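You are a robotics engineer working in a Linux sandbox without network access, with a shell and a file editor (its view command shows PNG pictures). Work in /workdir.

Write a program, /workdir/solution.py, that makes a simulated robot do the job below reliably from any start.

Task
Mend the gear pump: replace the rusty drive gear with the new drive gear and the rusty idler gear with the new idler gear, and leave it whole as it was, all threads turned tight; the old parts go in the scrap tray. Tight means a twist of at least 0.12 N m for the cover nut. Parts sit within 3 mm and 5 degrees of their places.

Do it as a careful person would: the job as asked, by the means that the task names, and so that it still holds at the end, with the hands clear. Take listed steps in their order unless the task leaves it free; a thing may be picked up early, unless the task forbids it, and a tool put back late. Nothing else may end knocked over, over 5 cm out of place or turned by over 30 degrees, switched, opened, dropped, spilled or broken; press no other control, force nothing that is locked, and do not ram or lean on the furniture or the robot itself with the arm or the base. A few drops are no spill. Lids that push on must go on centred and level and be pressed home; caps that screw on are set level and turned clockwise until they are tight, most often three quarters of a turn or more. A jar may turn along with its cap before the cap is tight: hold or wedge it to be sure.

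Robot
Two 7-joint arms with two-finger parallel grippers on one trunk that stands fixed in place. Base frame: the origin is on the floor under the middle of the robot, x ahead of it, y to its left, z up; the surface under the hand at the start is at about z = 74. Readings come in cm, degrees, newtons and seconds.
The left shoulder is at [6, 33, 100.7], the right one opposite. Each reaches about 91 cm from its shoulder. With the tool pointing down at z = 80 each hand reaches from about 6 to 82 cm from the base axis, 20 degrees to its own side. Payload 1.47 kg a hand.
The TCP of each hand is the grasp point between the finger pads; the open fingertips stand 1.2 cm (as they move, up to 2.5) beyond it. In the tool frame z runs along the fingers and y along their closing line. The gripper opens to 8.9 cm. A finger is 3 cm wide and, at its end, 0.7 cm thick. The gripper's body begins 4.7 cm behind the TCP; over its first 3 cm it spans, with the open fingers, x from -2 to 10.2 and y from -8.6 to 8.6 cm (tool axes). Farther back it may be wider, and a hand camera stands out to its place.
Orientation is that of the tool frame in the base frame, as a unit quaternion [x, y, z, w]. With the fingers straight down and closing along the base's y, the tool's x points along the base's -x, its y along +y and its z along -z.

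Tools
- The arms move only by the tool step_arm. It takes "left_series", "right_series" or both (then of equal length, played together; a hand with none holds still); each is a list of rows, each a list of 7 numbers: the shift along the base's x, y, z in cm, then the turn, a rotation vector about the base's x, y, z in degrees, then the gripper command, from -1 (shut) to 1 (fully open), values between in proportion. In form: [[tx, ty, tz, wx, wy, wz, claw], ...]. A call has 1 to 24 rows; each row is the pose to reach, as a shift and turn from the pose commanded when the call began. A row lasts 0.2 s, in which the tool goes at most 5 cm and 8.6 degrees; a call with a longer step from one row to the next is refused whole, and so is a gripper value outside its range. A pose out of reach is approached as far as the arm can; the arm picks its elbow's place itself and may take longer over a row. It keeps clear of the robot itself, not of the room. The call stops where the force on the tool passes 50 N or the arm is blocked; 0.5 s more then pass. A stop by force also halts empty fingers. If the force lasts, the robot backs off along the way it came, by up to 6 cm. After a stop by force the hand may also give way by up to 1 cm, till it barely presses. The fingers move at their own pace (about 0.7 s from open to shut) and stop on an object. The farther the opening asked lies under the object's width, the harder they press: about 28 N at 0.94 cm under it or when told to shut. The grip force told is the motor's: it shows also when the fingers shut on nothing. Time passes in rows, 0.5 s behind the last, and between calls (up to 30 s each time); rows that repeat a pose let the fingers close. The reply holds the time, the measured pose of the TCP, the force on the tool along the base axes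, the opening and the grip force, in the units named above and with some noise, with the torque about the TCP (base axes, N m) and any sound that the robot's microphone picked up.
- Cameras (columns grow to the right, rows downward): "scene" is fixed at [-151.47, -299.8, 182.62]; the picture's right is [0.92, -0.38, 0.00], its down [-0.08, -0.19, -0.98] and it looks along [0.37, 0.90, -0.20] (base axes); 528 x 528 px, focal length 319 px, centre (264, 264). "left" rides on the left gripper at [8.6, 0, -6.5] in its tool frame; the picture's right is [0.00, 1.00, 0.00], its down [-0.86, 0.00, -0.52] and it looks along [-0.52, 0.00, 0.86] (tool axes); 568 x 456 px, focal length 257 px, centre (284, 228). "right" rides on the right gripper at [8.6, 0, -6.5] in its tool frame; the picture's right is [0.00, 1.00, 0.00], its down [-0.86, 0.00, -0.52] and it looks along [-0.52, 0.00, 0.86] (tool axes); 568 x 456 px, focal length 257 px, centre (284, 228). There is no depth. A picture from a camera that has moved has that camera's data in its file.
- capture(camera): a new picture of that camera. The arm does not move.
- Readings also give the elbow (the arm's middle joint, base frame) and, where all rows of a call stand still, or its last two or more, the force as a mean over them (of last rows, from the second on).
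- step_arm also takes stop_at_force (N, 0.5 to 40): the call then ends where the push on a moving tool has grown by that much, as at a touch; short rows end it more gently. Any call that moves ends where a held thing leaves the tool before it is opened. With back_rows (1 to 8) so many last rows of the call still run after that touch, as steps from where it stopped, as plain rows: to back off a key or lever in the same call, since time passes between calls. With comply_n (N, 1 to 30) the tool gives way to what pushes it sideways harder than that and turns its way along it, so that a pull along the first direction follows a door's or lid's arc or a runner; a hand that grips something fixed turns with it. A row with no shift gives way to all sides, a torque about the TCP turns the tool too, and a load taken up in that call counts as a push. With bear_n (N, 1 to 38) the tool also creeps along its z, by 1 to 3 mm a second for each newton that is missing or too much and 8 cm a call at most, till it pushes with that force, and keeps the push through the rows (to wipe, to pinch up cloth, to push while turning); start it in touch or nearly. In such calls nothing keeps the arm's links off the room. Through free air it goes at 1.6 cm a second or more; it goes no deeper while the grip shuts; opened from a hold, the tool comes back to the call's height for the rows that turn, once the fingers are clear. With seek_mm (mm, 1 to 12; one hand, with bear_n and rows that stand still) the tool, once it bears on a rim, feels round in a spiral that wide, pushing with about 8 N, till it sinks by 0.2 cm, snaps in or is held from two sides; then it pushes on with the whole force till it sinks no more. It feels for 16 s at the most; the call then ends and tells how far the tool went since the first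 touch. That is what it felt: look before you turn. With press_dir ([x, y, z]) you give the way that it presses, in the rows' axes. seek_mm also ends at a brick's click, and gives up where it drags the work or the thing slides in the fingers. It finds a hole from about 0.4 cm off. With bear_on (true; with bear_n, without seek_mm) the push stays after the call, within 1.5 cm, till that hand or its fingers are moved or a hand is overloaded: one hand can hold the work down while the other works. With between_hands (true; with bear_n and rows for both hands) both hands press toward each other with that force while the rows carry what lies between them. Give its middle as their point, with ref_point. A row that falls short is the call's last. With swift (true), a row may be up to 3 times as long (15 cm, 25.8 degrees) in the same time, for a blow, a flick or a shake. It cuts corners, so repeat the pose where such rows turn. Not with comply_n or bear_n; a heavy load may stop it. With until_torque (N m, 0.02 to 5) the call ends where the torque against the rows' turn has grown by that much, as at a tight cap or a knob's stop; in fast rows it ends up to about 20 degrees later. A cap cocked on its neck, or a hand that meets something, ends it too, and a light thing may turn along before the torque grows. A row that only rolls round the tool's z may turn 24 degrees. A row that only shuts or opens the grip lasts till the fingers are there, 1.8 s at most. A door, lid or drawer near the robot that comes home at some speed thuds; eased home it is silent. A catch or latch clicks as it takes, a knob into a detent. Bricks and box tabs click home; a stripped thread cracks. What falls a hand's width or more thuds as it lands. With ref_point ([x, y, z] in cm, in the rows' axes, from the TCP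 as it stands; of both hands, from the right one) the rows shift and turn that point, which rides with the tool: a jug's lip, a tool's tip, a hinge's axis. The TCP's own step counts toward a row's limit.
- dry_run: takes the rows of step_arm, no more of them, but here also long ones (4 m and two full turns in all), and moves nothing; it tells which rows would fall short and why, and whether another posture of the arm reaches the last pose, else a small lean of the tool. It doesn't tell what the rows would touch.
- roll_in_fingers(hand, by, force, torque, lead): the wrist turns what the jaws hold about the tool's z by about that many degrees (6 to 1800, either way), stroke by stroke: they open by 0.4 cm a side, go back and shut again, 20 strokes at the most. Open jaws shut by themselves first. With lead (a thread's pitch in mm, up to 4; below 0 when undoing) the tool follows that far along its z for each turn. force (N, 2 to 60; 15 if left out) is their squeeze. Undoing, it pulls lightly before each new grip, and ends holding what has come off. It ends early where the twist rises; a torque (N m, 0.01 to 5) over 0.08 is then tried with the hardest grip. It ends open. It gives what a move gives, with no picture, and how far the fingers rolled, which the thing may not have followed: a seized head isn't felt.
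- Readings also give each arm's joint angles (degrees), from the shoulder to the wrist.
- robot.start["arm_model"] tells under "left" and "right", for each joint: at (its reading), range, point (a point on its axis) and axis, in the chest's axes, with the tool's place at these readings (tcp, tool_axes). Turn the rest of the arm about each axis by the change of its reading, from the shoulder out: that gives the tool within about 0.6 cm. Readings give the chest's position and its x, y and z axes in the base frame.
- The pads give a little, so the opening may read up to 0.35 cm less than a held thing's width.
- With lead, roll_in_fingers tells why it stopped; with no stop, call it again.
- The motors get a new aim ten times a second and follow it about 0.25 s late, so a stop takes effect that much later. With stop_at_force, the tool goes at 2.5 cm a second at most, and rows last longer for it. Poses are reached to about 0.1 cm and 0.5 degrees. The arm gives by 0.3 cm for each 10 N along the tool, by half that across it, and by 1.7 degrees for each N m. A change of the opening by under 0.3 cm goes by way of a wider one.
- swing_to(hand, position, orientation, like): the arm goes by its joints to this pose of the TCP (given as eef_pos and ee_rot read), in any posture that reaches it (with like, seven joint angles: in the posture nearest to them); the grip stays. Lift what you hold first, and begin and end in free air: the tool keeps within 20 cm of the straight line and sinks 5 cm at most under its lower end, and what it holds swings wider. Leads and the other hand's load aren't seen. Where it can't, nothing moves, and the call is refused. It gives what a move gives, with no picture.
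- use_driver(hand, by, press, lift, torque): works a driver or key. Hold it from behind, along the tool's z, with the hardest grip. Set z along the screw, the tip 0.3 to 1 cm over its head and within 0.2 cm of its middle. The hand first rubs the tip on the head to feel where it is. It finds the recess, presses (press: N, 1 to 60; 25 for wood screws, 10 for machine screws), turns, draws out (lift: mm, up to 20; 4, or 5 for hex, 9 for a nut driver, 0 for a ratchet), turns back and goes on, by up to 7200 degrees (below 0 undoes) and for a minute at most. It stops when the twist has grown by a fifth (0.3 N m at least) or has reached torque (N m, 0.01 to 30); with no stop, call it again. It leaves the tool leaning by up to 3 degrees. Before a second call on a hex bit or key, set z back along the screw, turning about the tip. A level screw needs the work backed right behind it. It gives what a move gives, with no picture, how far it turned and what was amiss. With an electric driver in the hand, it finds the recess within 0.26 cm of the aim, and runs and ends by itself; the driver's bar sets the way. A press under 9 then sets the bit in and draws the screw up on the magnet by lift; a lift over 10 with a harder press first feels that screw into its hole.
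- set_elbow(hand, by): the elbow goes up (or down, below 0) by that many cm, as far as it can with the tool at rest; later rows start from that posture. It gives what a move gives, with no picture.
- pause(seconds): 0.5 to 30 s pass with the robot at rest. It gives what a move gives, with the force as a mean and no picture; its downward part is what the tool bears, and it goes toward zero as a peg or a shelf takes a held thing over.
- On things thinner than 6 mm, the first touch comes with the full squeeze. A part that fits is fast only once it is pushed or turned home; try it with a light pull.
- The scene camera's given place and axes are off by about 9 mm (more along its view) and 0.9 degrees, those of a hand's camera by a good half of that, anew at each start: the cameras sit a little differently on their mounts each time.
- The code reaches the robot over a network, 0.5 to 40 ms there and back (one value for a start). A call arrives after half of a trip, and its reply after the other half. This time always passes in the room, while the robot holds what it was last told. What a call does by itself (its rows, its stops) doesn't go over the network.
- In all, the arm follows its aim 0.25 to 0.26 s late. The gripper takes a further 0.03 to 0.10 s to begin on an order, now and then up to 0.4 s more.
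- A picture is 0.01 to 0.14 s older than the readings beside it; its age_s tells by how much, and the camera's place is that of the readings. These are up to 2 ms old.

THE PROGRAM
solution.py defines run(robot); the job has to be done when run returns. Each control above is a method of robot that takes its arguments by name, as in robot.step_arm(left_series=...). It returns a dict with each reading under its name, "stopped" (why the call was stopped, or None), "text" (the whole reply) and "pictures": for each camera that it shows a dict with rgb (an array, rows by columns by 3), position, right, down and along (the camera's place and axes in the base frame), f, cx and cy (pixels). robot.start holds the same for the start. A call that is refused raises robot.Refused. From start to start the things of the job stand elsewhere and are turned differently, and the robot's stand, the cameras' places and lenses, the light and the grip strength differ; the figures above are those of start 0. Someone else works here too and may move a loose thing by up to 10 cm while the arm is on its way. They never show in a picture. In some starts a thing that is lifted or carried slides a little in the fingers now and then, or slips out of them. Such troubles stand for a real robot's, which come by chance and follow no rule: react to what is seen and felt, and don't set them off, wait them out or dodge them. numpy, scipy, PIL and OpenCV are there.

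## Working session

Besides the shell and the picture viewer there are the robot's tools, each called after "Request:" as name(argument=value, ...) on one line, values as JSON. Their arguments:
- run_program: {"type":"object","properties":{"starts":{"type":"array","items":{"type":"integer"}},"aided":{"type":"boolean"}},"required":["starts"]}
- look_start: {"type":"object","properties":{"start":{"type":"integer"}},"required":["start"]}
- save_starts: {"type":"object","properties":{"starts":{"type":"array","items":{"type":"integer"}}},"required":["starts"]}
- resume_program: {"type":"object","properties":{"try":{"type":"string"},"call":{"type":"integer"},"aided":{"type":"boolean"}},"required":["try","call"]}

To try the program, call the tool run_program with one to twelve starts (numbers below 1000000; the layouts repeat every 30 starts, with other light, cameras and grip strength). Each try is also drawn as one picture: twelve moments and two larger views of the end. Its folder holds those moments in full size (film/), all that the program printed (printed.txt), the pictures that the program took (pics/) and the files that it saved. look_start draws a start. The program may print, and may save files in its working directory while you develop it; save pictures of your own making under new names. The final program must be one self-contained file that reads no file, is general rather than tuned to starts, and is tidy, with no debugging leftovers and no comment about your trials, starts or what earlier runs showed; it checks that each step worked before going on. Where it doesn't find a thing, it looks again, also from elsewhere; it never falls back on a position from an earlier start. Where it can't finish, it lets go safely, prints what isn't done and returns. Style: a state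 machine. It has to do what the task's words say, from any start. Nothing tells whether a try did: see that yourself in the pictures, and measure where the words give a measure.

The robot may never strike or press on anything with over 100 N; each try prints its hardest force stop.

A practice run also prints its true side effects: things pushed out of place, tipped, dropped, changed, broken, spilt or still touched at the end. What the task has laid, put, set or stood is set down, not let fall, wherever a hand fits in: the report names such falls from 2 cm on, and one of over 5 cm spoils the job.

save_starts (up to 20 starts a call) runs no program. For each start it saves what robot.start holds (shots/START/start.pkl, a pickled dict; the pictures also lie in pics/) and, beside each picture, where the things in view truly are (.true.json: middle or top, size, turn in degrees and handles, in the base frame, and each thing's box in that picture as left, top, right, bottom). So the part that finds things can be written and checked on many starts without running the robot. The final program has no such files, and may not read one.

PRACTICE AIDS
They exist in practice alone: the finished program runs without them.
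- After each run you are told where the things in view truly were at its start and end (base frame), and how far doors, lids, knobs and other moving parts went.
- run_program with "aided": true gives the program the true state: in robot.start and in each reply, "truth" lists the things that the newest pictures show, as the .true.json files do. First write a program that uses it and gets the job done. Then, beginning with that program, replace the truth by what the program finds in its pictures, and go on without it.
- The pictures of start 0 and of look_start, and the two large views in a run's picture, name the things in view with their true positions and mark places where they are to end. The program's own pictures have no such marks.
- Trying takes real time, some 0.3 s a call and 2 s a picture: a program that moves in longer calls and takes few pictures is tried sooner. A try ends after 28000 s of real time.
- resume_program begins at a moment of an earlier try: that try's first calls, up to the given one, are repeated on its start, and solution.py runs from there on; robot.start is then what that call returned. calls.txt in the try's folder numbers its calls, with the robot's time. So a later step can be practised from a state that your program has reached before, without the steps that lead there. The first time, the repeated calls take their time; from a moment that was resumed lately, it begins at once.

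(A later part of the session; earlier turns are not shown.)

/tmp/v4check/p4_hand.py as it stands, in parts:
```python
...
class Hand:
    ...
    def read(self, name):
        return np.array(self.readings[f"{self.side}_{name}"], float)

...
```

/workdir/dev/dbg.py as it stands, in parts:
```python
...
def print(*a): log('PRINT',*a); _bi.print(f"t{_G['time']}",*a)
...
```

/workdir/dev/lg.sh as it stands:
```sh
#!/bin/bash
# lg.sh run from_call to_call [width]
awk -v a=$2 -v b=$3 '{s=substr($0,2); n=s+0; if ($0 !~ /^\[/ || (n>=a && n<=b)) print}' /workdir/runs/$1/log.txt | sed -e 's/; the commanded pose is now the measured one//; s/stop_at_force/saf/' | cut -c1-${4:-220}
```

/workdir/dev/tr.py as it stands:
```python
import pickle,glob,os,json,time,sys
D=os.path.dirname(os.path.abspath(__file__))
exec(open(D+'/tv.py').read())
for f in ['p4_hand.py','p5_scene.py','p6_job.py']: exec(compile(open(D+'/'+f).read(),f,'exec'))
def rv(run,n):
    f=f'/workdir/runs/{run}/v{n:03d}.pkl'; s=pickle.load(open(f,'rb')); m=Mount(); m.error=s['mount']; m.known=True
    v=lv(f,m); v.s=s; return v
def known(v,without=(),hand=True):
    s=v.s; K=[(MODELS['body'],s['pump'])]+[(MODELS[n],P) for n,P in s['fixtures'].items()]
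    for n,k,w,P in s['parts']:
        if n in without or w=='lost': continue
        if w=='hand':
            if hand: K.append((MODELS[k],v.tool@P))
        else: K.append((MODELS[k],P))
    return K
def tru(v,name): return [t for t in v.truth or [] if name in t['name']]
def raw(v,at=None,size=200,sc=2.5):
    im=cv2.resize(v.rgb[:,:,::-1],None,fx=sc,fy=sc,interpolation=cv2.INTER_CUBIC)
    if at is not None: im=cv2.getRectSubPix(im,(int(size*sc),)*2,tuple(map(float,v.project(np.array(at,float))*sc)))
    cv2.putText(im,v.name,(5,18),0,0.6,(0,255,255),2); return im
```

View /workdir/v/a.png

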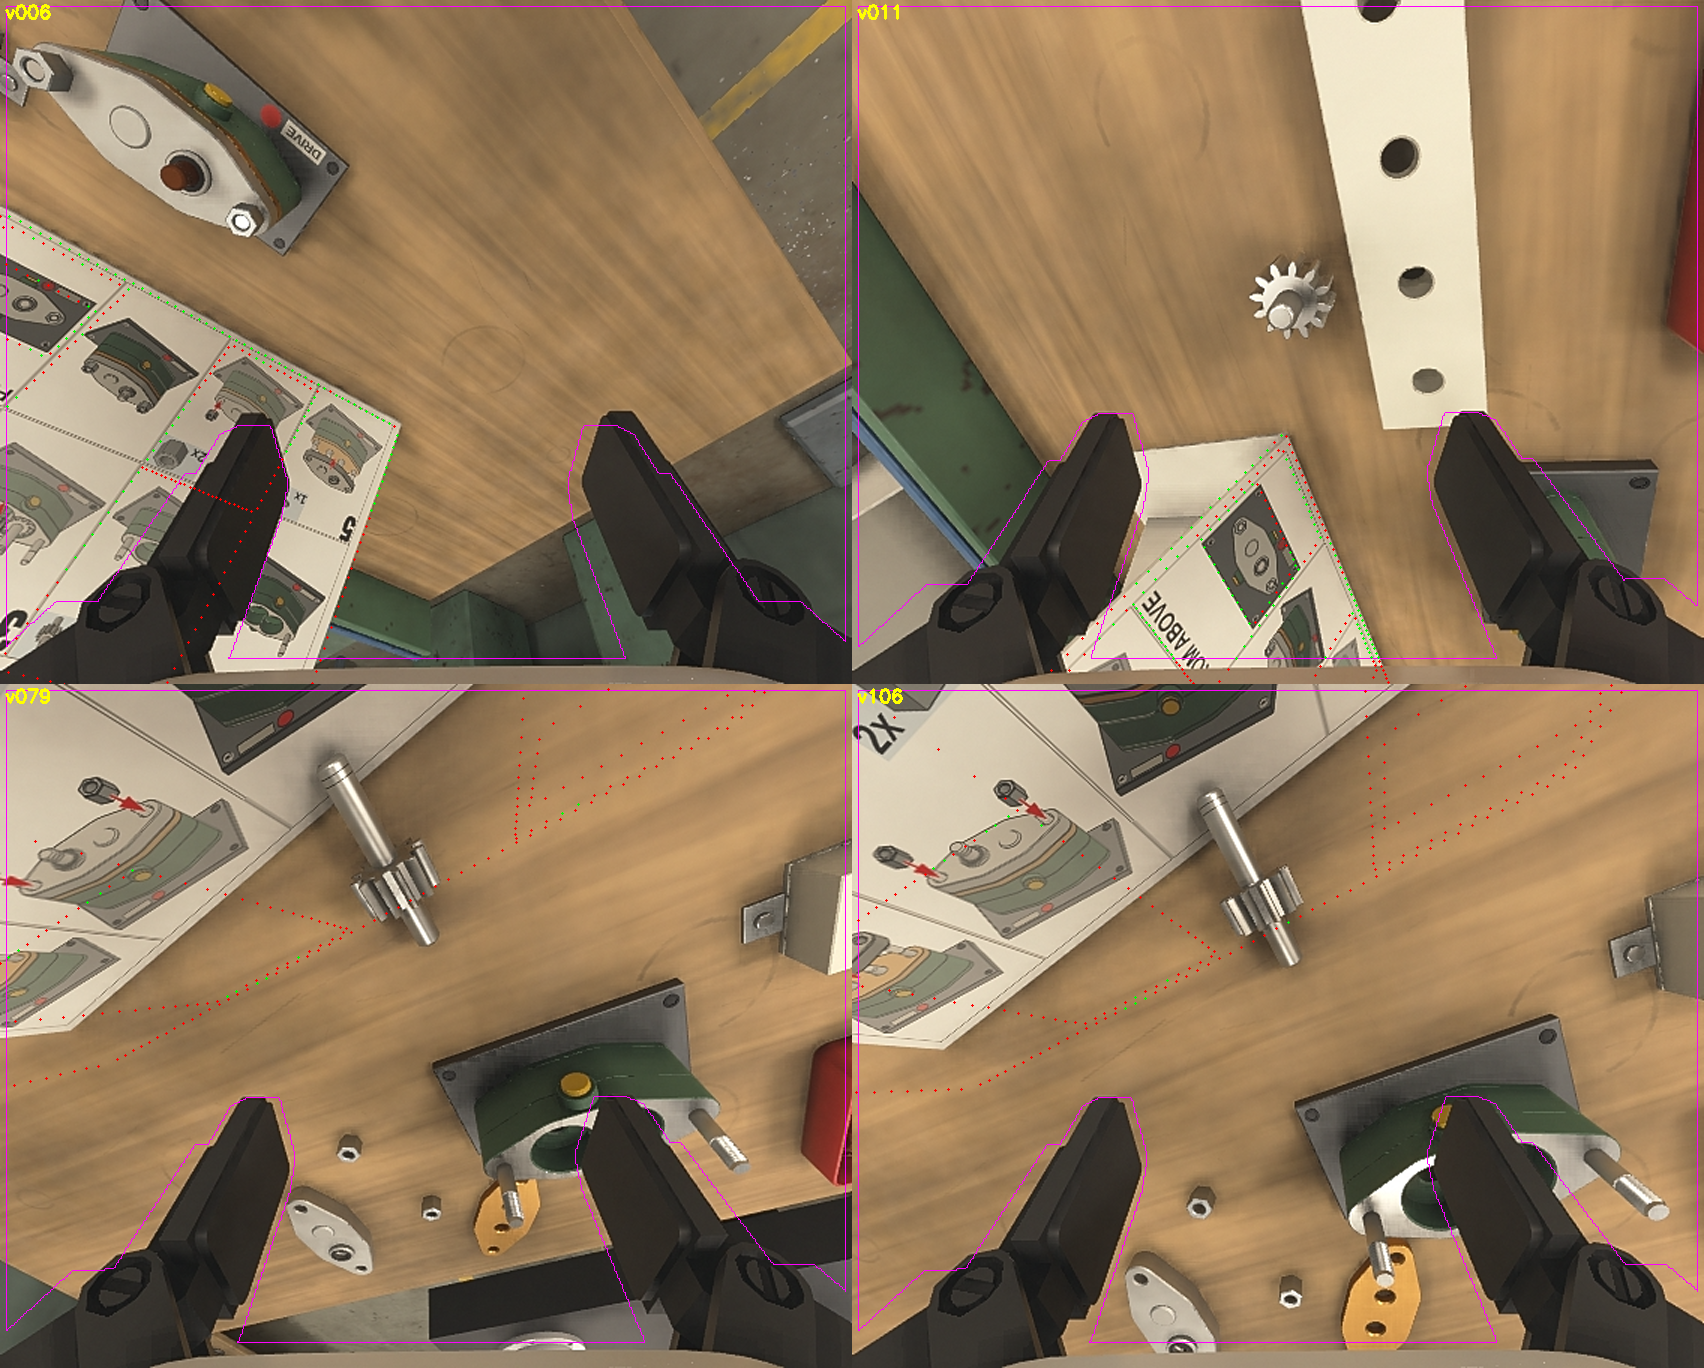

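```bash
cd /workdir/dev; cat > t70.py <<'E'
exec(open('/workdir/dev/tr.py').read())
last=None
for n in range(1,80):
    v=rv('023_start20',n); t=[(t['centre'],t['yaw']) for t in v.truth or [] if 'leaf' in t['name']]
    if t and t!=last: print(n,t); last=t
    elif t: print(n,end=' ')
E
python3 -c "__file__='/workdir/dev/t70.py'; exec(open(__file__).read())"; echo; ./lg.sh 023_start20 158 300 200 | grep -vE "dry" | head -150
```

```text
1 [([81.1, 28.3, 87.3], -86.0)]
2 3 4 5 6 7 8 9 10 11 12 13 14 15 16 17 18 19 20 21 22 23 24 25 26 27 28 29 30 31 32 33 34 35 36 37 38 43 44 45 48 49 50 51 52 53 54 57 58 [([87.0, 29.3, 87.3], -79.0)]
59 60 67 68 69 79 
[158 t 303.5 r 408]    step_ l n2  [55.99 12.74 88.07] F [0.09, 0.09, -0.27] T [0.07, 0.0, -0.01] op 1.68 28.2 j [45, 20, -25, 108, 10, 54, 143] 
[158 t 303.5 r 408] STATE set_aside cover nut rss 341
[159 t 303.5 r 409] INJECT cover nut row 1 of 10
[161 t 307.0 r 412] PRINT In set_aside: the cover nut slipped out of the fingers
[161 t 307.0 r 412] STATE recover cover nut rss 341
[162 t 308.3 r 413]    step_ l n2  [50.65 23.8  90.13] F [0.02, 0.3, 0.05] T [-0.04, 0.0, 0.0] op 3.22 0.1 j [41, 2, -30, 126, 1, 52, 137] 
[162 t 308.3 r 413] STATE hunt cover nut rss 341
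[164 t 310.2 r 415]    step_ l n6  [54.32 16.33 94.15] F [-0.6, -0.2, 0.0] T [0.0, 0.01, 0.02] op 8.89 0.0 j [40, 10, -22, 110, 4, 61, 72] 
[166 t 311.2 r 417]   LOOK 24 left aim-tool [-0.07  0.11 -0.11  0.    0.   -0.24]
[168 t 313.2 r 419]    step_ l n7  [54.37 16.46 94.1 ] F [0.2, 0.5, 0.9] T [-0.01, 0.0, -0.03] op 8.89 0.0 j [29, 9, -11, 110, 2, 61, -46] 
[170 t 314.2 r 424]   LOOK 25 left aim-tool [-0.13 -0.02 -0.06 -0.1   0.06 -0.18]
[172 t 316.7 r 426]    step_ l n6  [51.29 17.6  93.64] F [-0.7, 0.5, -0.2] T [-0.02, -0.04, 0.03] op 8.89 0.0 j [27, -6, -8, 134, -1, 37, -104] 
[174 t 317.7 r 428]   LOOK 26 left aim-tool [-0.21 -0.05 -0.05  0.05  0.04  0.1 ]
[174 t 317.7 r 429]   FIND_NUT [56.08 12.91 74.89] [90.   2.3  2.3] 0.54 TRUE [56.0, 36.6, 74.7] y90.0 t0 | [63.9, 19.3, 74.8] y90.0 t90 1.0s
[174 t 317.7 r 429]   FIND_NUT [50.48 15.66 75.04] [-0.   0.   2.2] 0.08 TRUE [56.0, 36.6, 74.7] y90.0 t0 | [63.9, 19.3, 74.8] y90.0 t90 0.7s
[174 t 317.7 r 431]   FIND_NUT [56.02 20.08 82.94] [-0.  -0.  10.3] 0.28 TRUE [56.0, 36.6, 74.7] y90.0 t0 | [63.9, 19.3, 74.8] y90.0 t90 1.3s
[174 t 317.7 r 432]   REFIT cover nut seated score 0.25 change [-0.    0.   -0.58] [ -0.   -0.  -14.1] mid [55.99 12.75 83.11] y-13.9 t0.0 TRUE [56.0, 36.6, 74.7] y90.0 t0 | [63.9, 19.3, 74.8] y90.0 t
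[174 t 317.7 r 433]   REFIT cover nut seated score 0.20 change [ 0.01  0.   -0.36] [-0.   0.  -2.8] mid [56.01 12.75 84.03] y-2.6 t0.0 TRUE [56.0, 36.6, 74.7] y90.0 t0 | [63.9, 19.3, 74.8] y90.0 t90 0
[174 t 317.7 r 434]   REFIT cover nut seated score 0.16 change [ 0.01 -0.01 -0.23] [ 0.   0.  -3.2] mid [56.   12.73 84.86] y-3.0 t0.0 TRUE [56.0, 36.6, 74.7] y90.0 t0 | [63.9, 19.3, 74.8] y90.0 t90 0
[174 t 317.7 r 434]   COLOUR_FITS cover nut True 0.0s
[174 t 317.7 r 434]   EXAMINE [54.25 16.45 74.04] 4.0 False [('cover nut', 'lost')]
[174 t 317.7 r 434]   STRANGERS [[63.5, 19.5]] 0.1s
[176 t 325.7 r 440]    step_ l n4  [63.72 19.55 89.66] F [0.5, 0.9, 0.2] T [-0.02, 0.0, -0.01] op 8.89 0.0 j [27, 28, -17, 92, 9, 61, -81] 
[178 t 326.7 r 442]   LOOK 27 left aim-tool [-0.24 -0.06 -0.12 -0.08  0.08 -0.16]
[180 t 329.5 r 445]    step_ l n7  [63.6  19.57 89.59] F [-0.6, 0.0, 0.0] T [0.01, 0.03, 0.05] op 8.89 0.1 j [42, 32, -37, 92, 21, 63, 32] 
[181 t 330.4 r 446]    set_e l n0 {'by': 15} [63.59 19.6  89.64] F [0.7, -0.8, 0.0] T [-0.01, 0.02, 0.02] op 8.89 0.0 j [37, 30, -29, 92, 16, 62, 35] 
[183 t 331.4 r 450]   LOOK 28 left aim-tool [-0.06 -0.08 -0.06  0.11  0.03 -0.01]
[185 t 333.4 r 452]    step_ l n7  [60.63 20.19 89.31] F [0.1, 0.0, 1.5] T [-0.03, 0.02, 0.01] op 8.89 0.0 j [52, 17, -41, 118, 19, 36, 92] 
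[187 t 334.4 r 454]   LOOK 29 left aim-tool [-0.04  0.03 -0.17  0.19 -0.33 -0.14]
[187 t 334.4 r 456]   FIND_NUT [63.12 19.32 74.89] [69.6 68.8 68.8] 0.57 TRUE [56.0, 36.6, 74.7] y90.0 t0 | [63.9, 19.3, 74.8] y90.0 t90 2.0s
[187 t 334.4 r 456]   COLOUR_FITS cover nut True 0.0s
[187 t 334.4 r 456]   EXAMINE [63.5  19.5  74.04] 2.5 True [('cover nut', 'loose')]
[187 t 334.4 r 456] STATE pick_up cover nut rss 341
[187 t 334.4 r 456] STATE drag cover nut rss 341
[189 t 338.6 r 459]    step_ l n9  [63.89 19.35 85.22] F [0.5, 0.1, -0.1] T [-0.01, 0.03, -0.02] op 8.89 0.0 j [31, 32, -21, 94, 14, 56, 6] 
[190 t 340.1 r 460]    step_ l n2  [63.9  19.32 85.32] F [0.0, 0.09, 0.25] T [-0.01, -0.06, -0.01] op 0.01 22.8 j [31, 32, -21, 94, 14, 56, 6] 
[191 t 342.9 r 462]    step_ l n11 {'saf': 5} [63.99 19.41 79.56] F [-0.4, 0.7, 0.2] T [0.0, -0.01, -0.02] op 0.01 22.6 j [31, 38, -21, 96, 17, 50, 4] 
[192 t 345.1 r 464]    step_ l n10 {'saf': 3} [63.93 19.35 78.13] F [0.7, 0.0, 1.7] T [0.05, -0.01, -0.01] op 0.01 22.2 j [31, 39, -21, 96, 18, 48, 4] stopped in row 9 (left hand): FORCE; lies on the 
[193 t 349.3 r 471]    step_ l n18 {'bear_n': 7, 'press_dir': [0, 0, -1], 'saf': 19} [64.11 15.01 78.13] F [-0.1, 2.1, 7.2] T [0.09, 0.05, 0.02] op 0.01 21.8 j [33, 41, -20, 93, 17, 49, 9] 
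[194 t 350.3 r 473]    step_ l n2  [63.95 14.92 84.6 ] F [0.4, -0.6, 0.4] T [0.01, 0.02, 0.01] op 0.01 23.0 j [34, 35, -21, 91, 14, 57, 10] 
[194 t 350.3 r 473] PRINT In drag: the cover nut was out of the fingers' reach, and has been dragged
[194 t 350.3 r 473] STATE recover cover nut rss 341
[195 t 351.7 r 474]    step_ l n2  [63.93 14.93 84.61] F [-0.18, 0.17, -0.1] T [-0.01, -0.01, 0.0] op 3.17 0.0 j [34, 35, -21, 91, 14, 57, 10] 
[196 t 352.6 r 475]    step_ l n2  [63.89 14.88 89.89] F [0.3, 0.3, -1.1] T [-0.01, 0.02, 0.02] op 3.17 0.0 j [34, 32, -22, 87, 12, 64, 12] 
[196 t 352.6 r 475] STATE hunt cover nut rss 341
[198 t 353.6 r 476]    step_ l n2  [63.22 15.02 90.89] F [0.4, -1.1, -0.4] T [-0.01, 0.0, -0.01] op 8.84 0.1 j [38, 30, -26, 89, 14, 64, 37] 
[200 t 354.6 r 478]   LOOK 30 left aim-tool [ 0.1   0.03  0.11  0.11  0.03 -0.18]
[202 t 356.5 r 480]    step_ l n7  [63.34 14.93 91.14] F [-0.1, -0.4, 0.3] T [0.02, -0.01, -0.03] op 8.84 0.0 j [22, 28, -6, 89, 3, 63, -77] 
[204 t 357.5 r 482]   LOOK 31 left aim-tool [ 0.02  0.08 -0.07 -0.16  0.17 -0.3 ]
[206 t 359.5 r 484]    step_ l n7  [57.11 17.03 89.35] F [0.4, 0.6, -0.3] T [0.01, -0.01, 0.0] op 8.89 0.0 j [19, 5, -2, 138, 2, 8, -106] 
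[208 t 360.5 r 486]   LOOK 32 left aim-tool [ 0.04 -0.07 -0.05  0.18 -0.22 -0.14]
[208 t 360.5 r 487]   FIND_NUT [63.28 14.9  74.88] [68.7 70.1 70.1] 0.57 TRUE [56.0, 36.6, 74.7] y90.0 t0 | [64.0, 14.9, 74.8] y90.0 t90 1.5s
[208 t 360.5 r 489]   FIND_NUT [59.67 14.33 75.89] [68.1 71.  71. ] 0.26 TRUE [56.0, 36.6, 74.7] y90.0 t0 | [64.0, 14.9, 74.8] y90.0 t90 2.0s
[208 t 360.5 r 491]   FIND_NUT [66.92 15.13 83.79] [89.5 10.8 10.8] 0.22 TRUE [56.0, 36.6, 74.7] y90.0 t0 | [64.0, 14.9, 74.8] y90.0 t90 2.0s
[208 t 360.5 r 493]   REFIT cover nut seated score 0.18 change [-0.    0.01  0.1 ] [-0.  -0.   0.3] mid [55.99 12.76 83.79] y0.5 t0.0 TRUE [56.0, 36.6, 74.7] y90.0 t0 | [64.0, 14.9, 74.8] y90.0 t90 1.
[208 t 360.5 r 494]   REFIT cover nut seated score 0.17 change [-0.    0.   -0.36] [ -0.   -0.  -17.2] mid [55.99 12.75 84.03] y-17.1 t0.0 TRUE [56.0, 36.6, 74.7] y90.0 t0 | [64.0, 14.9, 74.8] y90.0 t
[208 t 360.5 r 496]   REFIT cover nut seated score 0.13 change [-0.    0.01 -0.31] [-0.  -0.  -9.6] mid [55.99 12.76 84.78] y-9.4 t0.0 TRUE [56.0, 36.6, 74.7] y90.0 t0 | [64.0, 14.9, 74.8] y90.0 t90 2
[208 t 360.5 r 496]   COLOUR_FITS cover nut True 0.0s
[208 t 360.5 r 496]   EXAMINE [63.36 15.02 74.04] 4.0 True [('cover nut', 'loose')]
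[208 t 360.5 r 496] STATE pick_up cover nut rss 341
[208 t 360.5 r 496] STATE drag cover nut rss 341
[210 t 372.6 r 506]    step_ l n12  [64.1  15.64 85.17] F [0.2, -0.3, -0.5] T [0.03, 0.05, -0.04] op 8.88 0.1 j [18, 31, -9, 96, 31, 53, -40] 
[211 t 374.5 r 507]    step_ l n2  [64.03 15.64 85.05] F [-0.04, 0.12, 0.06] T [-0.01, -0.03, 0.0] op 0.0 20.5 j [18, 31, -9, 96, 31, 53, -40] 
[212 t 377.2 r 509]    step_ l n11 {'saf': 5} [63.89 15.67 79.45] F [0.0, 0.5, -0.3] T [0.03, -0.02, -0.02] op 0.0 19.9 j [17, 36, -7, 98, 34, 47, -44] 
[213 t 379.3 r 512]    step_ l n10 {'saf': 3} [64.02 15.7  78.15] F [0.0, 0.6, 1.0] T [0.04, -0.03, 0.01] op 0.0 20.2 j [17, 38, -7, 98, 34, 46, -45] stopped in row 8 (left hand): FORCE; lies on the r
[214 t 383.5 r 517]    step_ l n18 {'bear_n': 7, 'press_dir': [0, 0, -1], 'saf': 19} [64.2  19.8  76.69] F [-0.9, -4.0, 6.5] T [-0.09, 0.1, 0.03] op 0.0 20.5 j [12, 39, -6, 98, 35, 46, -50] 
[215 t 384.4 r 518]    step_ l n2  [63.95 20.31 83.24] F [-0.5, -0.4, -0.3] T [-0.04, -0.02, -0.01] op 0.0 20.2 j [13, 31, -8, 99, 31, 52, -46] 
[215 t 384.4 r 518] PRINT In drag: the cover nut was out of the fingers' reach, and has been dragged
[215 t 384.4 r 518] STATE recover cover nut rss 341
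[216 t 385.7 r 519]    step_ l n2  [64.01 20.3  83.29] F [0.04, 0.13, -0.12] T [0.01, 0.01, -0.03] op 3.2 0.0 j [13, 32, -8, 98, 31, 52, -46] 
[217 t 386.8 r 520]    step_ l n2  [64.16 20.42 90.35] F [-0.4, 0.5, 0.7] T [-0.02, -0.01, 0.0] op 3.2 0.1 j [13, 26, -9, 95, 28, 60, -41] 
[217 t 386.8 r 520] STATE hunt cover nut rss 341
[219 t 389.3 r 522]    step_ l n7  [63.61 18.8  91.02] F [1.1, -0.4, -0.2] T [0.0, 0.0, 0.02] op 8.88 0.1 j [34, 29, -25, 90, 13, 64, 37] 
[221 t 390.3 r 524]   LOOK 33 left aim-tool [-0.16  0.14  0.02 -0.22 -0.06 -0.08]
[223 t 392.6 r 526]    step_ l n8  [63.51 18.87 91.01] F [-0.2, 0.3, -1.0] T [-0.02, 0.0, -0.01] op 8.88 0.1 j [14, 26, 0, 91, 0, 62, -105] 
[225 t 393.6 r 527]   LOOK 34 left aim-tool [-0.05  0.06  0.02 -0.06  0.1   0.16]
[227 t 395.6 r 529]    step_ l n7  [57.18 20.44 89.27] F [0.3, -0.2, -0.2] T [0.03, 0.0, 0.01] op 8.88 0.2 j [10, 4, 4, 140, 0, 7, -135] 
[229 t 396.6 r 531]   LOOK 35 left aim-tool [-0.02  0.07  0.05  0.09 -0.03  0.18]
[229 t 396.6 r 532]   FIND_NUT [63.13 15.85 74.89] [71.3 66.  66. ] 0.52 TRUE [56.0, 36.6, 74.7] y90.0 t0 | [63.9, 15.7, 74.9] y-79.0 t90 1.2s
[229 t 396.6 r 534]   FIND_NUT [62.99 15.44 75.89] [75.2 59.1 59.1] 0.26 TRUE [56.0, 36.6, 74.7] y90.0 t0 | [63.9, 15.7, 74.9] y-79.0 t90 1.1s
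[229 t 396.6 r 535]   FIND_NUT [65.83 18.4  83.79] [90.   1.9  1.9] 0.31 TRUE [56.0, 36.6, 74.7] y90.0 t0 | [63.9, 15.7, 74.9] y-79.0 t90 1.3s
[229 t 396.6 r 536]   REFIT cover nut seated score 0.17 change [-0.01  0.    0.04] [-0. -0.  3.] mid [55.98 12.75 83.73] y3.2 t0.0 TRUE [56.0, 36.6, 74.7] y90.0 t0 | [63.9, 15.7, 74.9] y-79.0 t90 1.1s
[229 t 396.6 r 537]   REFIT cover nut seated score 0.16 change [-0.    0.01 -0.47] [-0.  -0.  33.1] mid [55.99 12.76 83.92] y33.3 t0.0 TRUE [56.0, 36.6, 74.7] y90.0 t0 | [63.9, 15.7, 74.9] y-79.0 t90 
[229 t 396.6 r 539]   REFIT cover nut seated score 0.12 change [ 0.01 -0.    0.01] [-0.   0.   3.7] mid [56.   12.75 85.1 ] y3.8 t0.0 TRUE [56.0, 36.6, 74.7] y90.0 t0 | [63.9, 15.7, 74.9] y-79.0 t90 1
[229 t 396.6 r 539]   COLOUR_FITS cover nut True 0.0s
[229 t 396.6 r 539]   EXAMINE [63.45 18.94 74.04] 4.0 True [('cover nut', 'loose')]
[229 t 396.6 r 539] STATE pick_up cover nut rss 341
[229 t 396.6 r 539] STATE drag cover nut rss 341
[231 t 407.5 r 547]    step_ l n13  [64.02 16.56 84.9 ] F [-0.9, -0.3, 0.0] T [0.02, 0.02, 0.03] op 8.88 0.0 j [14, 30, -5, 97, 29, 52, -40] 
[232 t 409.0 r 549]    step_ l n2  [64.02 16.56 84.91] F [-0.19, 0.27, -0.16] T [0.01, -0.02, -0.02] op 0.0 22.4 j [14, 30, -5, 97, 29, 52, -40] 
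[233 t 411.7 r 551]    step_ l n11 {'saf': 5} [63.96 16.57 79.4 ] F [0.4, -0.2, -0.3] T [-0.04, -0.01, -0.02] op 0.0 23.2 j [13, 36, -3, 99, 31, 46, -43] 
[234 t 413.8 r 554]    step_ l n10 {'saf': 3} [63.99 16.53 78.19] F [0.3, 1.3, -0.3] T [-0.02, -0.03, 0.03] op 0.0 22.4 j [13, 37, -3, 98, 31, 45, -44] stopped in row 8 (left hand): FORCE; lies on the
[235 t 417.9 r 560]    step_ l n18 {'bear_n': 7, 'press_dir': [0, 0, -1], 'saf': 19} [64.06 20.72 76.65] F [-0.3, -4.3, 5.8] T [-0.08, 0.07, 0.02] op 0.0 22.0 j [8, 38, -2, 100, 32, 44, -49] 
[236 t 419.0 r 561]    step_ l n2  [63.95 21.04 83.27] F [-0.9, 0.9, 0.5] T [0.02, 0.0, 0.01] op 0.0 23.1 j [9, 31, -4, 99, 29, 52, -44] 
[236 t 419.0 r 561] PRINT In drag: the cover nut was out of the fingers' reach, and has been dragged
[236 t 419.0 r 561] STATE recover cover nut rss 341
[237 t 420.3 r 562]    step_ l n2  [63.95 21.04 83.27] F [0.12, -0.06, 0.05] T [0.01, -0.04, 0.01] op 3.19 0.0 j [9, 31, -4, 99, 29, 52, -44] 
[238 t 421.2 r 563]    step_ l n2  [63.73 21.09 90.26] F [0.5, -0.3, 0.0] T [0.02, -0.01, 0.01] op 3.19 0.1 j [9, 25, -5, 96, 26, 60, -40] 
[238 t 421.2 r 563] STATE hunt cover nut rss 341
[240 t 423.3 r 565]    step_ l n5  [63.37 19.96 91.01] F [0.5, -0.3, 0.3] T [0.01, 0.0, -0.02] op 8.84 0.0 j [25, 26, -14, 92, 7, 62, 10] 
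[242 t 424.3 r 566]   LOOK 36 left aim-tool [-0.06 -0.04  0.    0.23  0.   -0.02]
[244 t 426.3 r 568]    step_ l n7  [59.96 20.63 90.56] F [0.0, 0.1, 0.1] T [0.01, -0.04, -0.03] op 8.84 0.0 j [14, 10, -1, 120, 0, 35, -75] 
[246 t 427.3 r 570]   LOOK 37 left aim-tool [ 0.08  0.07  0.01 -0.04 -0.09  0.03]
[248 t 429.9 r 573]    step_ l n10  [59.94 20.74 90.54] F [-0.8, -0.9, -0.4] T [0.03, -0.05, -0.01] op 8.84 0.0 j [38, 12, -26, 120, 9, 35, 129] 
[250 t 430.9 r 575]   LOOK 38 left aim-tool [ 0.06 -0.07  0.03 -0.03  0.11 -0.17]
[250 t 430.9 r 576]   FIND_NUT [62.86 16.53 74.88] [74.4 60.7 60.7] 0.50 TRUE [56.0, 36.6, 74.7] y90.0 t0 | [63.6, 16.3, 74.8] y-103.0 t90 1.4s
[250 t 430.9 r 578]   FIND_NUT [62.35 17.17 75.89] [75.7 58.1 58.1] 0.30 TRUE [56.0, 36.6, 74.7] y90.0 t0 | [63.6, 16.3, 74.8] y-103.0 t90 1.2s
[250 t 430.9 r 579]   FIND_NUT [65.67 20.08 83.79] [ 23.1 114.8 114.8] 0.19 TRUE [56.0, 36.6, 74.7] y90.0 t0 | [63.6, 16.3, 74.8] y-103.0 t90 1.2s
[250 t 430.9 r 579]   REFIT cover nut seated score 0.20 change [ 0.01  0.   -0.31] [-0.   0.  24.2] mid [56.   12.75 83.38] y24.3 t0.0 TRUE [56.0, 36.6, 74.7] y90.0 t0 | [63.6, 16.3, 74.8] y-103.0 t90
[250 t 430.9 r 580]   REFIT cover nut seated score 0.19 change [-0.01 -0.01 -0.51] [ 0.  -0.  25.9] mid [55.99 12.74 83.88] y26.0 t0.0 TRUE [56.0, 36.6, 74.7] y90.0 t0 | [63.6, 16.3, 74.8] y-103.0 t90
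[250 t 430.9 r 581]   REFIT cover nut seated score 0.13 change [ 0.   -0.    0.07] [ 0.   0.  -2.1] mid [56.   12.74 85.16] y-2.0 t0.0 TRUE [56.0, 36.6, 74.7] y90.0 t0 | [63.6, 16.3, 74.8] y-103.0 t90
[250 t 430.9 r 581]   COLOUR_FITS cover nut True 0.0s
[250 t 430.9 r 581]   EXAMINE [63.31 19.93 74.04] 4.0 True [('cover nut', 'loose')]
[250 t 430.9 r 581] STATE pick_up cover nut rss 341
[250 t 430.9 r 581] STATE drag cover nut rss 341
[252 t 438.7 r 588]    step_ l n5  [63.59 16.32 84.88] F [-0.3, 0.5, -0.4] T [-0.02, 0.0, -0.01] op 8.84 0.1 j [30, 33, -17, 93, 11, 56, 98] 
[253 t 440.2 r 589]    step_ l n2  [63.6  16.32 84.92] F [0.21, -0.15, 0.09] T [0.03, 0.06, -0.03] op 0.0 22.8 j [30, 33, -17, 93, 11, 56, 98] 
[254 t 442.9 r 591]    step_ l n11 {'saf': 5} [63.63 16.39 79.62] F [-0.9, 0.9, 0.0] T [-0.03, -0.01, -0.03] op 0.0 22.2 j [29, 38, -16, 95, 13, 50, 97] 
[255 t 444.1 r 594]    step_ l n10 {'saf': 3} [63.64 16.35 79.35] F [-0.3, 0.2, -0.2] T [0.01, 0.03, 0.01] op 0.0 22.8 j [29, 38, -16, 95, 13, 49, 97] stopped in row 3 (left hand): FORCE; lies on the 
[256 t 448.2 r 603]    step_ l n18 {'bear_n': 7, 'press_dir': [0, 0, -1], 'saf': 19} [65.98 12.62 76.42] F [-3.3, 4.6, 8.5] T [0.05, 0.09, 0.0] op 0.0 22.6 j [30, 47, -15, 84, 14, 51, 100] 
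[257 t 449.1 r 604]    step_ l n2  [65.86 12.32 82.8 ] F [0.7, 0.9, -0.2] T [-0.01, 0.04, -0.01] op 0.0 22.4 j [31, 41, -16, 83, 12, 58, 101] 
[257 t 449.1 r 604] PRINT In drag: the cover nut was out of the fingers' reach, and has been dragged
[257 t 449.1 r 604] STATE recover cover nut rss 341
[258 t 450.5 r 605]    step_ l n2  [65.89 12.31 82.85] F [0.12, -0.27, 0.05] T [0.01, 0.03, 0.0] op 3.21 0.0 j [31, 41, -16, 83, 12, 58, 101] 
[259 t 451.4 r 606]    step_ l n2  [66.01 12.37 89.9 ] F [-0.9, -0.4, -0.5] T [-0.01, 0.01, 0.02] op 3.21 0.0 j [31, 37, -17, 78, 11, 67, 102] 
[259 t 451.4 r 606] STATE hunt cover nut rss 341
[261 t 452.7 r 607]    step_ l n1  [65.34 12.73 91.19] F [-0.4, 0.2, 0.4] T [0.0, -0.01, 0.0] op 8.89 0.0 j [31, 34, -16, 80, 10, 67, 99] 
[263 t 453.7 r 609]   LOOK 39 left aim-tool [-0.09  0.04 -0.14  0.    0.    0.03]
[265 t 456.4 r 611]    step_ l n11  [62.09 13.86 90.64] F [-0.5, 0.2, -0.3] T [0.03, -0.01, 0.02] op 8.89 0.0 j [6, 18, 14, 110, -7, 38, -71] 
[267 t 457.4 r 613]   LOOK 40 left aim-tool [-0.05 -0.02 -0.03 -0.07 -0.46 -0.09]
[269 t 459.4 r 614]    step_ l n6  [65.32 12.85 91.2 ] F [0.3, 0.2, -0.2] T [-0.03, -0.03, 0.0] op 8.89 0.1 j [16, 34, 4, 80, -2, 67, -14] 
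[271 t 460.4 r 616]   LOOK 41 left aim-tool [-0.1  -0.14 -0.17  0.14  0.08  0.08]
[271 t 460.4 r 618]   FIND_NUT [62.95 15.64 74.04] [ 0.  -0.  28.2] 0.58 TRUE  1.4s
[271 t 460.4 r 618]   COLOUR_FITS cover nut True 0.0s
[271 t 460.4 r 618]   EXAMINE [65.25 12.77 74.04] 4.0 True [('cover nut', 'loose')]
[271 t 460.4 r 618] STATE pick_up cover nut rss 341
[273 t 464.8 r 622]    step_ l n12  [64.04 16.43 82.7 ] F [-0.4, 0.0, 0.5] T [0.0, -0.01, 0.01] op 8.89 0.1 j [-4, 63, 28, 49, -5, 95, -136] 
[274 t 465.8 r 622]    set_e l n0 {'by': 15} [64.02 16.44 82.65] F [1.0, 0.0, 0.4] T [0.0, 0.01, -0.01] op 8.89 0.1 j [3, 60, 12, 50, 8, 95, -141] 
[274 t 465.8 r 622]   GRIP left width 1.7 mounts True lean in part 30 twist,lean -136.0 30.0 gaps 0.34
[276 t 466.8 r 624]   LOOK 42 left aim-tool [ 0.05 -0.19 -0.11 -0.02 -0.23  0.15]
[276 t 466.8 r 624]   REFIT cover nut  score 0.51 change [-0.06  0.04 -0.  ] [-0.   0.   0.4] mid [62.9  15.69 74.79] y28.6 t0.0 TRUE  0.0s
[277 t 468.1 r 626]    step_ l n1  [63.92 16.43 81.69] F [-1.0, -0.1, 0.6] T [0.02, 0.01, -0.03] op 3.17 0.0 j [3, 60, 12, 52, 8, 92, -142] 
[278 t 470.6 r 628]    step_ l n10 {'saf': 6} [64.03 16.39 77.23] F [0.3, 0.1, 0.7] T [0.01, 0.01, -0.01] op 3.17 0.0 j [3, 63, 12, 53, 8, 88, -142] 
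[279 t 471.8 r 630]    step_ l n2  [64.03 16.39 77.23] F [0.07, -0.01, 0.2] T [0.0, -0.04, -0.01] op 1.67 28.7 j [3, 63, 12, 53, 8, 88, -142] 
[280 t 472.7 r 631]    step_ l n2 {'saf': 15} [64.08 16.36 78.27] F [0.0, 0.1, 0.0] T [-0.01, 0.03, 0.02] op 1.67 27.5 j [3, 63, 12, 52, 8, 89, -142] 
[280 t 472.7 r 631] STATE set_aside cover nut rss 341
[282 t 476.6 r 638]    step_ l n12  [45.4  34.88 90.93] F [-0.5, 0.4, -0.1] T [0.03, -0.04, -0.01] op 1.67 28.1 j [-17, -4, 0, 133, 32, 64, -125] 
[284 t 477.6 r 640]   LOOK 43 left aim-tool [ 0.06 -0.03 -0.2  -0.08 -0.09  0.28]
[284 t 477.6 r 640]   REFIT cover nut held score 0.57 change [-0.    0.01 -0.03] [0.  0.1 0. ] mid [45.4  33.55 88.51] y89.7 t0.1 TRUE [56.0, 36.6, 74.7] y90.0 t0 | [45.4, 33.6, 88.4] y0.0 t180 0.0s
[284 t 477.6 r 640]   PLACE [45.5  33.5  74.04] tilt 0 twist,lean -93.0 30.0 cam 0.5
```

```bash
cd /workdir/dev; grep -nE "LOOK 5[5-9] " ../runs/023_start20/log.txt | cut -c1-100; ./lg.sh 023_start20 358 396 200 | grep -vE "dry" | head -80
```

```text
400:[379 t 639.7 r 862]   LOOK 55 left aim-tool [ 0.37 -0.07 -0.16  0.02 -0.08 -0.16]
408:[385 t 650.2 r 878]   LOOK 56 left aim-tool [ 0.2  -0.16 -0.08 -0.04  0.02 -0.16]
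413:[389 t 654.9 r 884]   LOOK 57 left aim-tool [ 0.09 -0.    0.15  0.32 -0.17 -0.14]
426:[401 t 669.3 r 897]   LOOK 58 left aim-tool [-0.11 -0.1  -0.28  0.12  0.19  0.37]
428:[405 t 672.3 r 900]   LOOK 59 left aim-tool [-0.11 -0.04 -0.27 -0.26 -0.    0.03]
[358 t 613.1 r 827]   LOOK 51 left aim-tool [ 0.03  0.02 -0.36  0.16 -0.01 -0.09]
[360 t 615.8 r 830]    step_ l n7  [67.83  9.02 89.68] F [-0.5, -1.4, -0.6] T [-0.02, 0.01, 0.01] op 8.92 0.0 j [41, 47, -33, 66, 25, 74, 34] 
[361 t 616.8 r 830]    set_e l n0 {'by': 15} [67.81  9.01 89.68] F [0.7, -0.4, -0.4] T [-0.01, 0.01, 0.0] op 8.92 0.1 j [39, 46, -30, 66, 22, 73, 35] 
[363 t 617.8 r 832]   LOOK 52 left aim-tool [ 0.18 -0.02 -0.13 -0.14  0.09 -0.18]
[365 t 619.9 r 835]    step_ l n7  [62.52 11.2  88.05] F [0.6, 0.1, 0.3] T [0.0, -0.03, 0.0] op 8.92 0.1 j [54, 21, -31, 121, 35, 13, 49] 
[367 t 620.9 r 836]   LOOK 53 left aim-tool [ 0.12 -0.12 -0.05 -0.16 -0.1  -0.07]
[367 t 620.9 r 839]   FIND_GEAR idler [67.89  8.97 76.11] axis [-0.97  0.24  0.  ] 0.52 TRUE [68.4, 8.8, 76.1] y-104.0 t90 3.1s
[367 t 620.9 r 840]   COLOUR_FITS rusty idler gear True 0.2s
[367 t 620.9 r 840]   COLOUR_FITS new idler gear False 0.2s
[367 t 620.9 r 840]   EXAMINE [68.    9.   74.04] 2.5 True [('rusty idler gear', 'loose')]
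[367 t 620.9 r 840] STATE pick_up rusty idler gear rss 341
[369 t 626.7 r 845]    step_ l n9  [67.75  9.12 82.67] F [0.6, 0.7, -0.7] T [-0.04, 0.03, 0.03] op 8.92 0.1 j [35, 38, -17, 95, 22, 35, -7] 
[369 t 626.7 r 845]   GRIP left width 4.0 mounts False lean in part 75 twist,lean 8.0 16.0 gaps 0.21
[371 t 627.7 r 846]   LOOK 54 left aim-tool [ 0.14 -0.02  0.04 -0.11  0.18 -0.21]
[371 t 627.7 r 847]   REFIT rusty idler gear  score 0.51 change [-0.01 -0.01 -0.  ] [-0.   0.  -0.3] mid [68.37  8.84 76.11] y-104.3 t89.9 TRUE [68.4, 8.8, 76.1] y-104.0 t90 0.2s
[372 t 629.1 r 848]    step_ l n1  [67.77  9.11 81.81] F [0.2, -0.8, 0.1] T [-0.01, -0.03, 0.02] op 5.48 0.1 j [35, 38, -16, 95, 22, 34, -8] 
[373 t 631.7 r 850]    step_ l n10 {'saf': 6} [67.68  9.06 77.39] F [0.7, -0.5, 0.6] T [0.0, -0.02, -0.04] op 5.48 0.0 j [33, 43, -14, 95, 24, 29, -9] 
[374 t 633.3 r 852]    step_ l n2  [67.68  9.06 77.39] F [-0.12, -0.04, 0.12] T [-0.02, 0.0, -0.03] op 4.03 27.7 j [33, 43, -14, 95, 24, 29, -9] 
[375 t 634.2 r 853]    step_ l n2 {'saf': 15} [67.73  9.02 78.4 ] F [-1.5, 0.5, -1.8] T [0.0, -0.01, 0.0] op 4.03 27.5 j [34, 42, -16, 95, 25, 31, -10] 
[375 t 634.2 r 853] STATE scrap rusty idler gear rss 341
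[377 t 638.7 r 860]    step_ l n14  [43.17 -2.91 90.96] F [0.7, 0.7, -2.7] T [-0.05, 0.02, 0.03] op 4.03 28.0 j [37, 11, 2, 115, 18, 54, -92] 
[379 t 639.7 r 862]   LOOK 55 left aim-tool [ 0.37 -0.07 -0.16  0.02 -0.08 -0.16]
[379 t 639.7 r 862]   REFIT rusty idler gear held score 0.45 change [-0.04 -0.01  0.05] [-0.9 -0.8 -0.2] mid [42.85 -3.56 89.67] y146.8 t89.1 TRUE [42.9, -3.6, 89.6] y150.0 t90 0.1s
[379 t 639.7 r 862]   PLACE [43.46 -3.22 76.4 ] tilt 90 twist,lean -76.0 15.0 cam 0.3
[379 t 639.7 r 862]   TRAY moved False [44.97 -7.34 74.01] [ 0.  -0.   0.3] TRUE [45.0, -7.5, 75.7] y-90.0 t0
[380 t 645.4 r 871]    step_ l n24 {'saf': 5} [43.42 -3.04 79.32] F [0.0, -0.1, -2.4] T [0.04, 0.04, -0.02] op 4.03 27.5 j [38, 23, 2, 119, 24, 38, -99] 
[381 t 647.1 r 874]    step_ l n16 {'saf': 3} [43.41 -3.02 78.13] F [-0.7, 0.2, -0.1] T [-0.03, 0.02, -0.01] op 4.03 27.5 j [37, 24, 2, 119, 24, 36, -100] stopped in row 6 (left hand): FORCE; lies on 
[382 t 648.3 r 875]    step_ l n2  [43.41 -3.02 78.13] F [-0.23, 0.35, 0.06] T [-0.01, 0.01, 0.05] op 5.51 0.3 j [37, 24, 2, 119, 24, 36, -100] 
[383 t 649.2 r 876]    step_ l n2  [43.36 -2.86 85.23] F [-0.2, 0.4, 0.3] T [0.01, -0.02, 0.02] op 5.44 0.2 j [37, 16, 2, 118, 21, 46, -95] 
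[385 t 650.2 r 878]   LOOK 56 left aim-tool [ 0.2  -0.16 -0.08 -0.04  0.02 -0.16]
[385 t 650.2 r 878]   TRAY moved False [44.98 -7.34 74.  ] [ 0.  -0.   0.4] TRUE [45.0, -7.5, 75.7] y-90.0 t0
[385 t 650.2 r 878] STATE pick_up new drive gear rss 341
[387 t 653.9 r 882]    step_ l n7  [43.19 16.29 87.26] F [-0.2, -0.2, -0.4] T [0.0, -0.01, 0.0] op 8.83 0.1 j [30, -4, -6, 138, 0, 46, -68] 
[387 t 653.9 r 882]   GRIP left width 1.4 mounts True lean in part 0 twist,lean -68.0 0.0 gaps 0.53
[389 t 654.9 r 884]   LOOK 57 left aim-tool [ 0.09 -0.    0.15  0.32 -0.17 -0.14]
[389 t 654.9 r 884]   REFIT new drive gear  score 0.59 change [-0.02 -0.03  0.  ] [0.  0.  0.1] mid [43.24 16.26 78.78] y12.5 t0.0 TRUE [43.3, 16.3, 78.7] y-108.0 t0 0.1s
[390 t 656.2 r 885]    step_ l n1  [43.16 16.19 86.33] F [0.0, 0.4, -1.3] T [0.02, -0.01, 0.0] op 2.94 0.0 j [30, -3, -6, 139, 0, 44, -68] 
[391 t 658.9 r 887]    step_ l n10 {'saf': 6} [43.18 16.2  81.95] F [0.0, -0.4, 0.4] T [-0.01, -0.02, 0.0] op 2.94 0.0 j [30, 3, -6, 141, 1, 36, -69] 
[392 t 661.0 r 889]    step_ l n2  [43.14 16.23 82.01] F [0.49, -0.11, 0.03] T [-0.05, -0.04, 0.01] op 1.41 28.2 j [30, 3, -6, 141, 1, 36, -69] 
[393 t 661.9 r 890]    step_ l n2 {'saf': 15} [43.04 16.25 82.91] F [-0.1, 1.1, -2.7] T [-0.02, 0.01, 0.02] op 1.41 27.8 j [30, 1, -5, 141, 1, 38, -69] 
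[393 t 661.9 r 890] STATE mount new drive gear rss 341
[394 t 661.9 r 890] INJECT new drive gear row 5 of 6
[396 t 665.4 r 893] PRINT In mount: the new drive gear slipped out of the fingers
[396 t 665.4 r 893] STATE recover new drive gear rss 341
```

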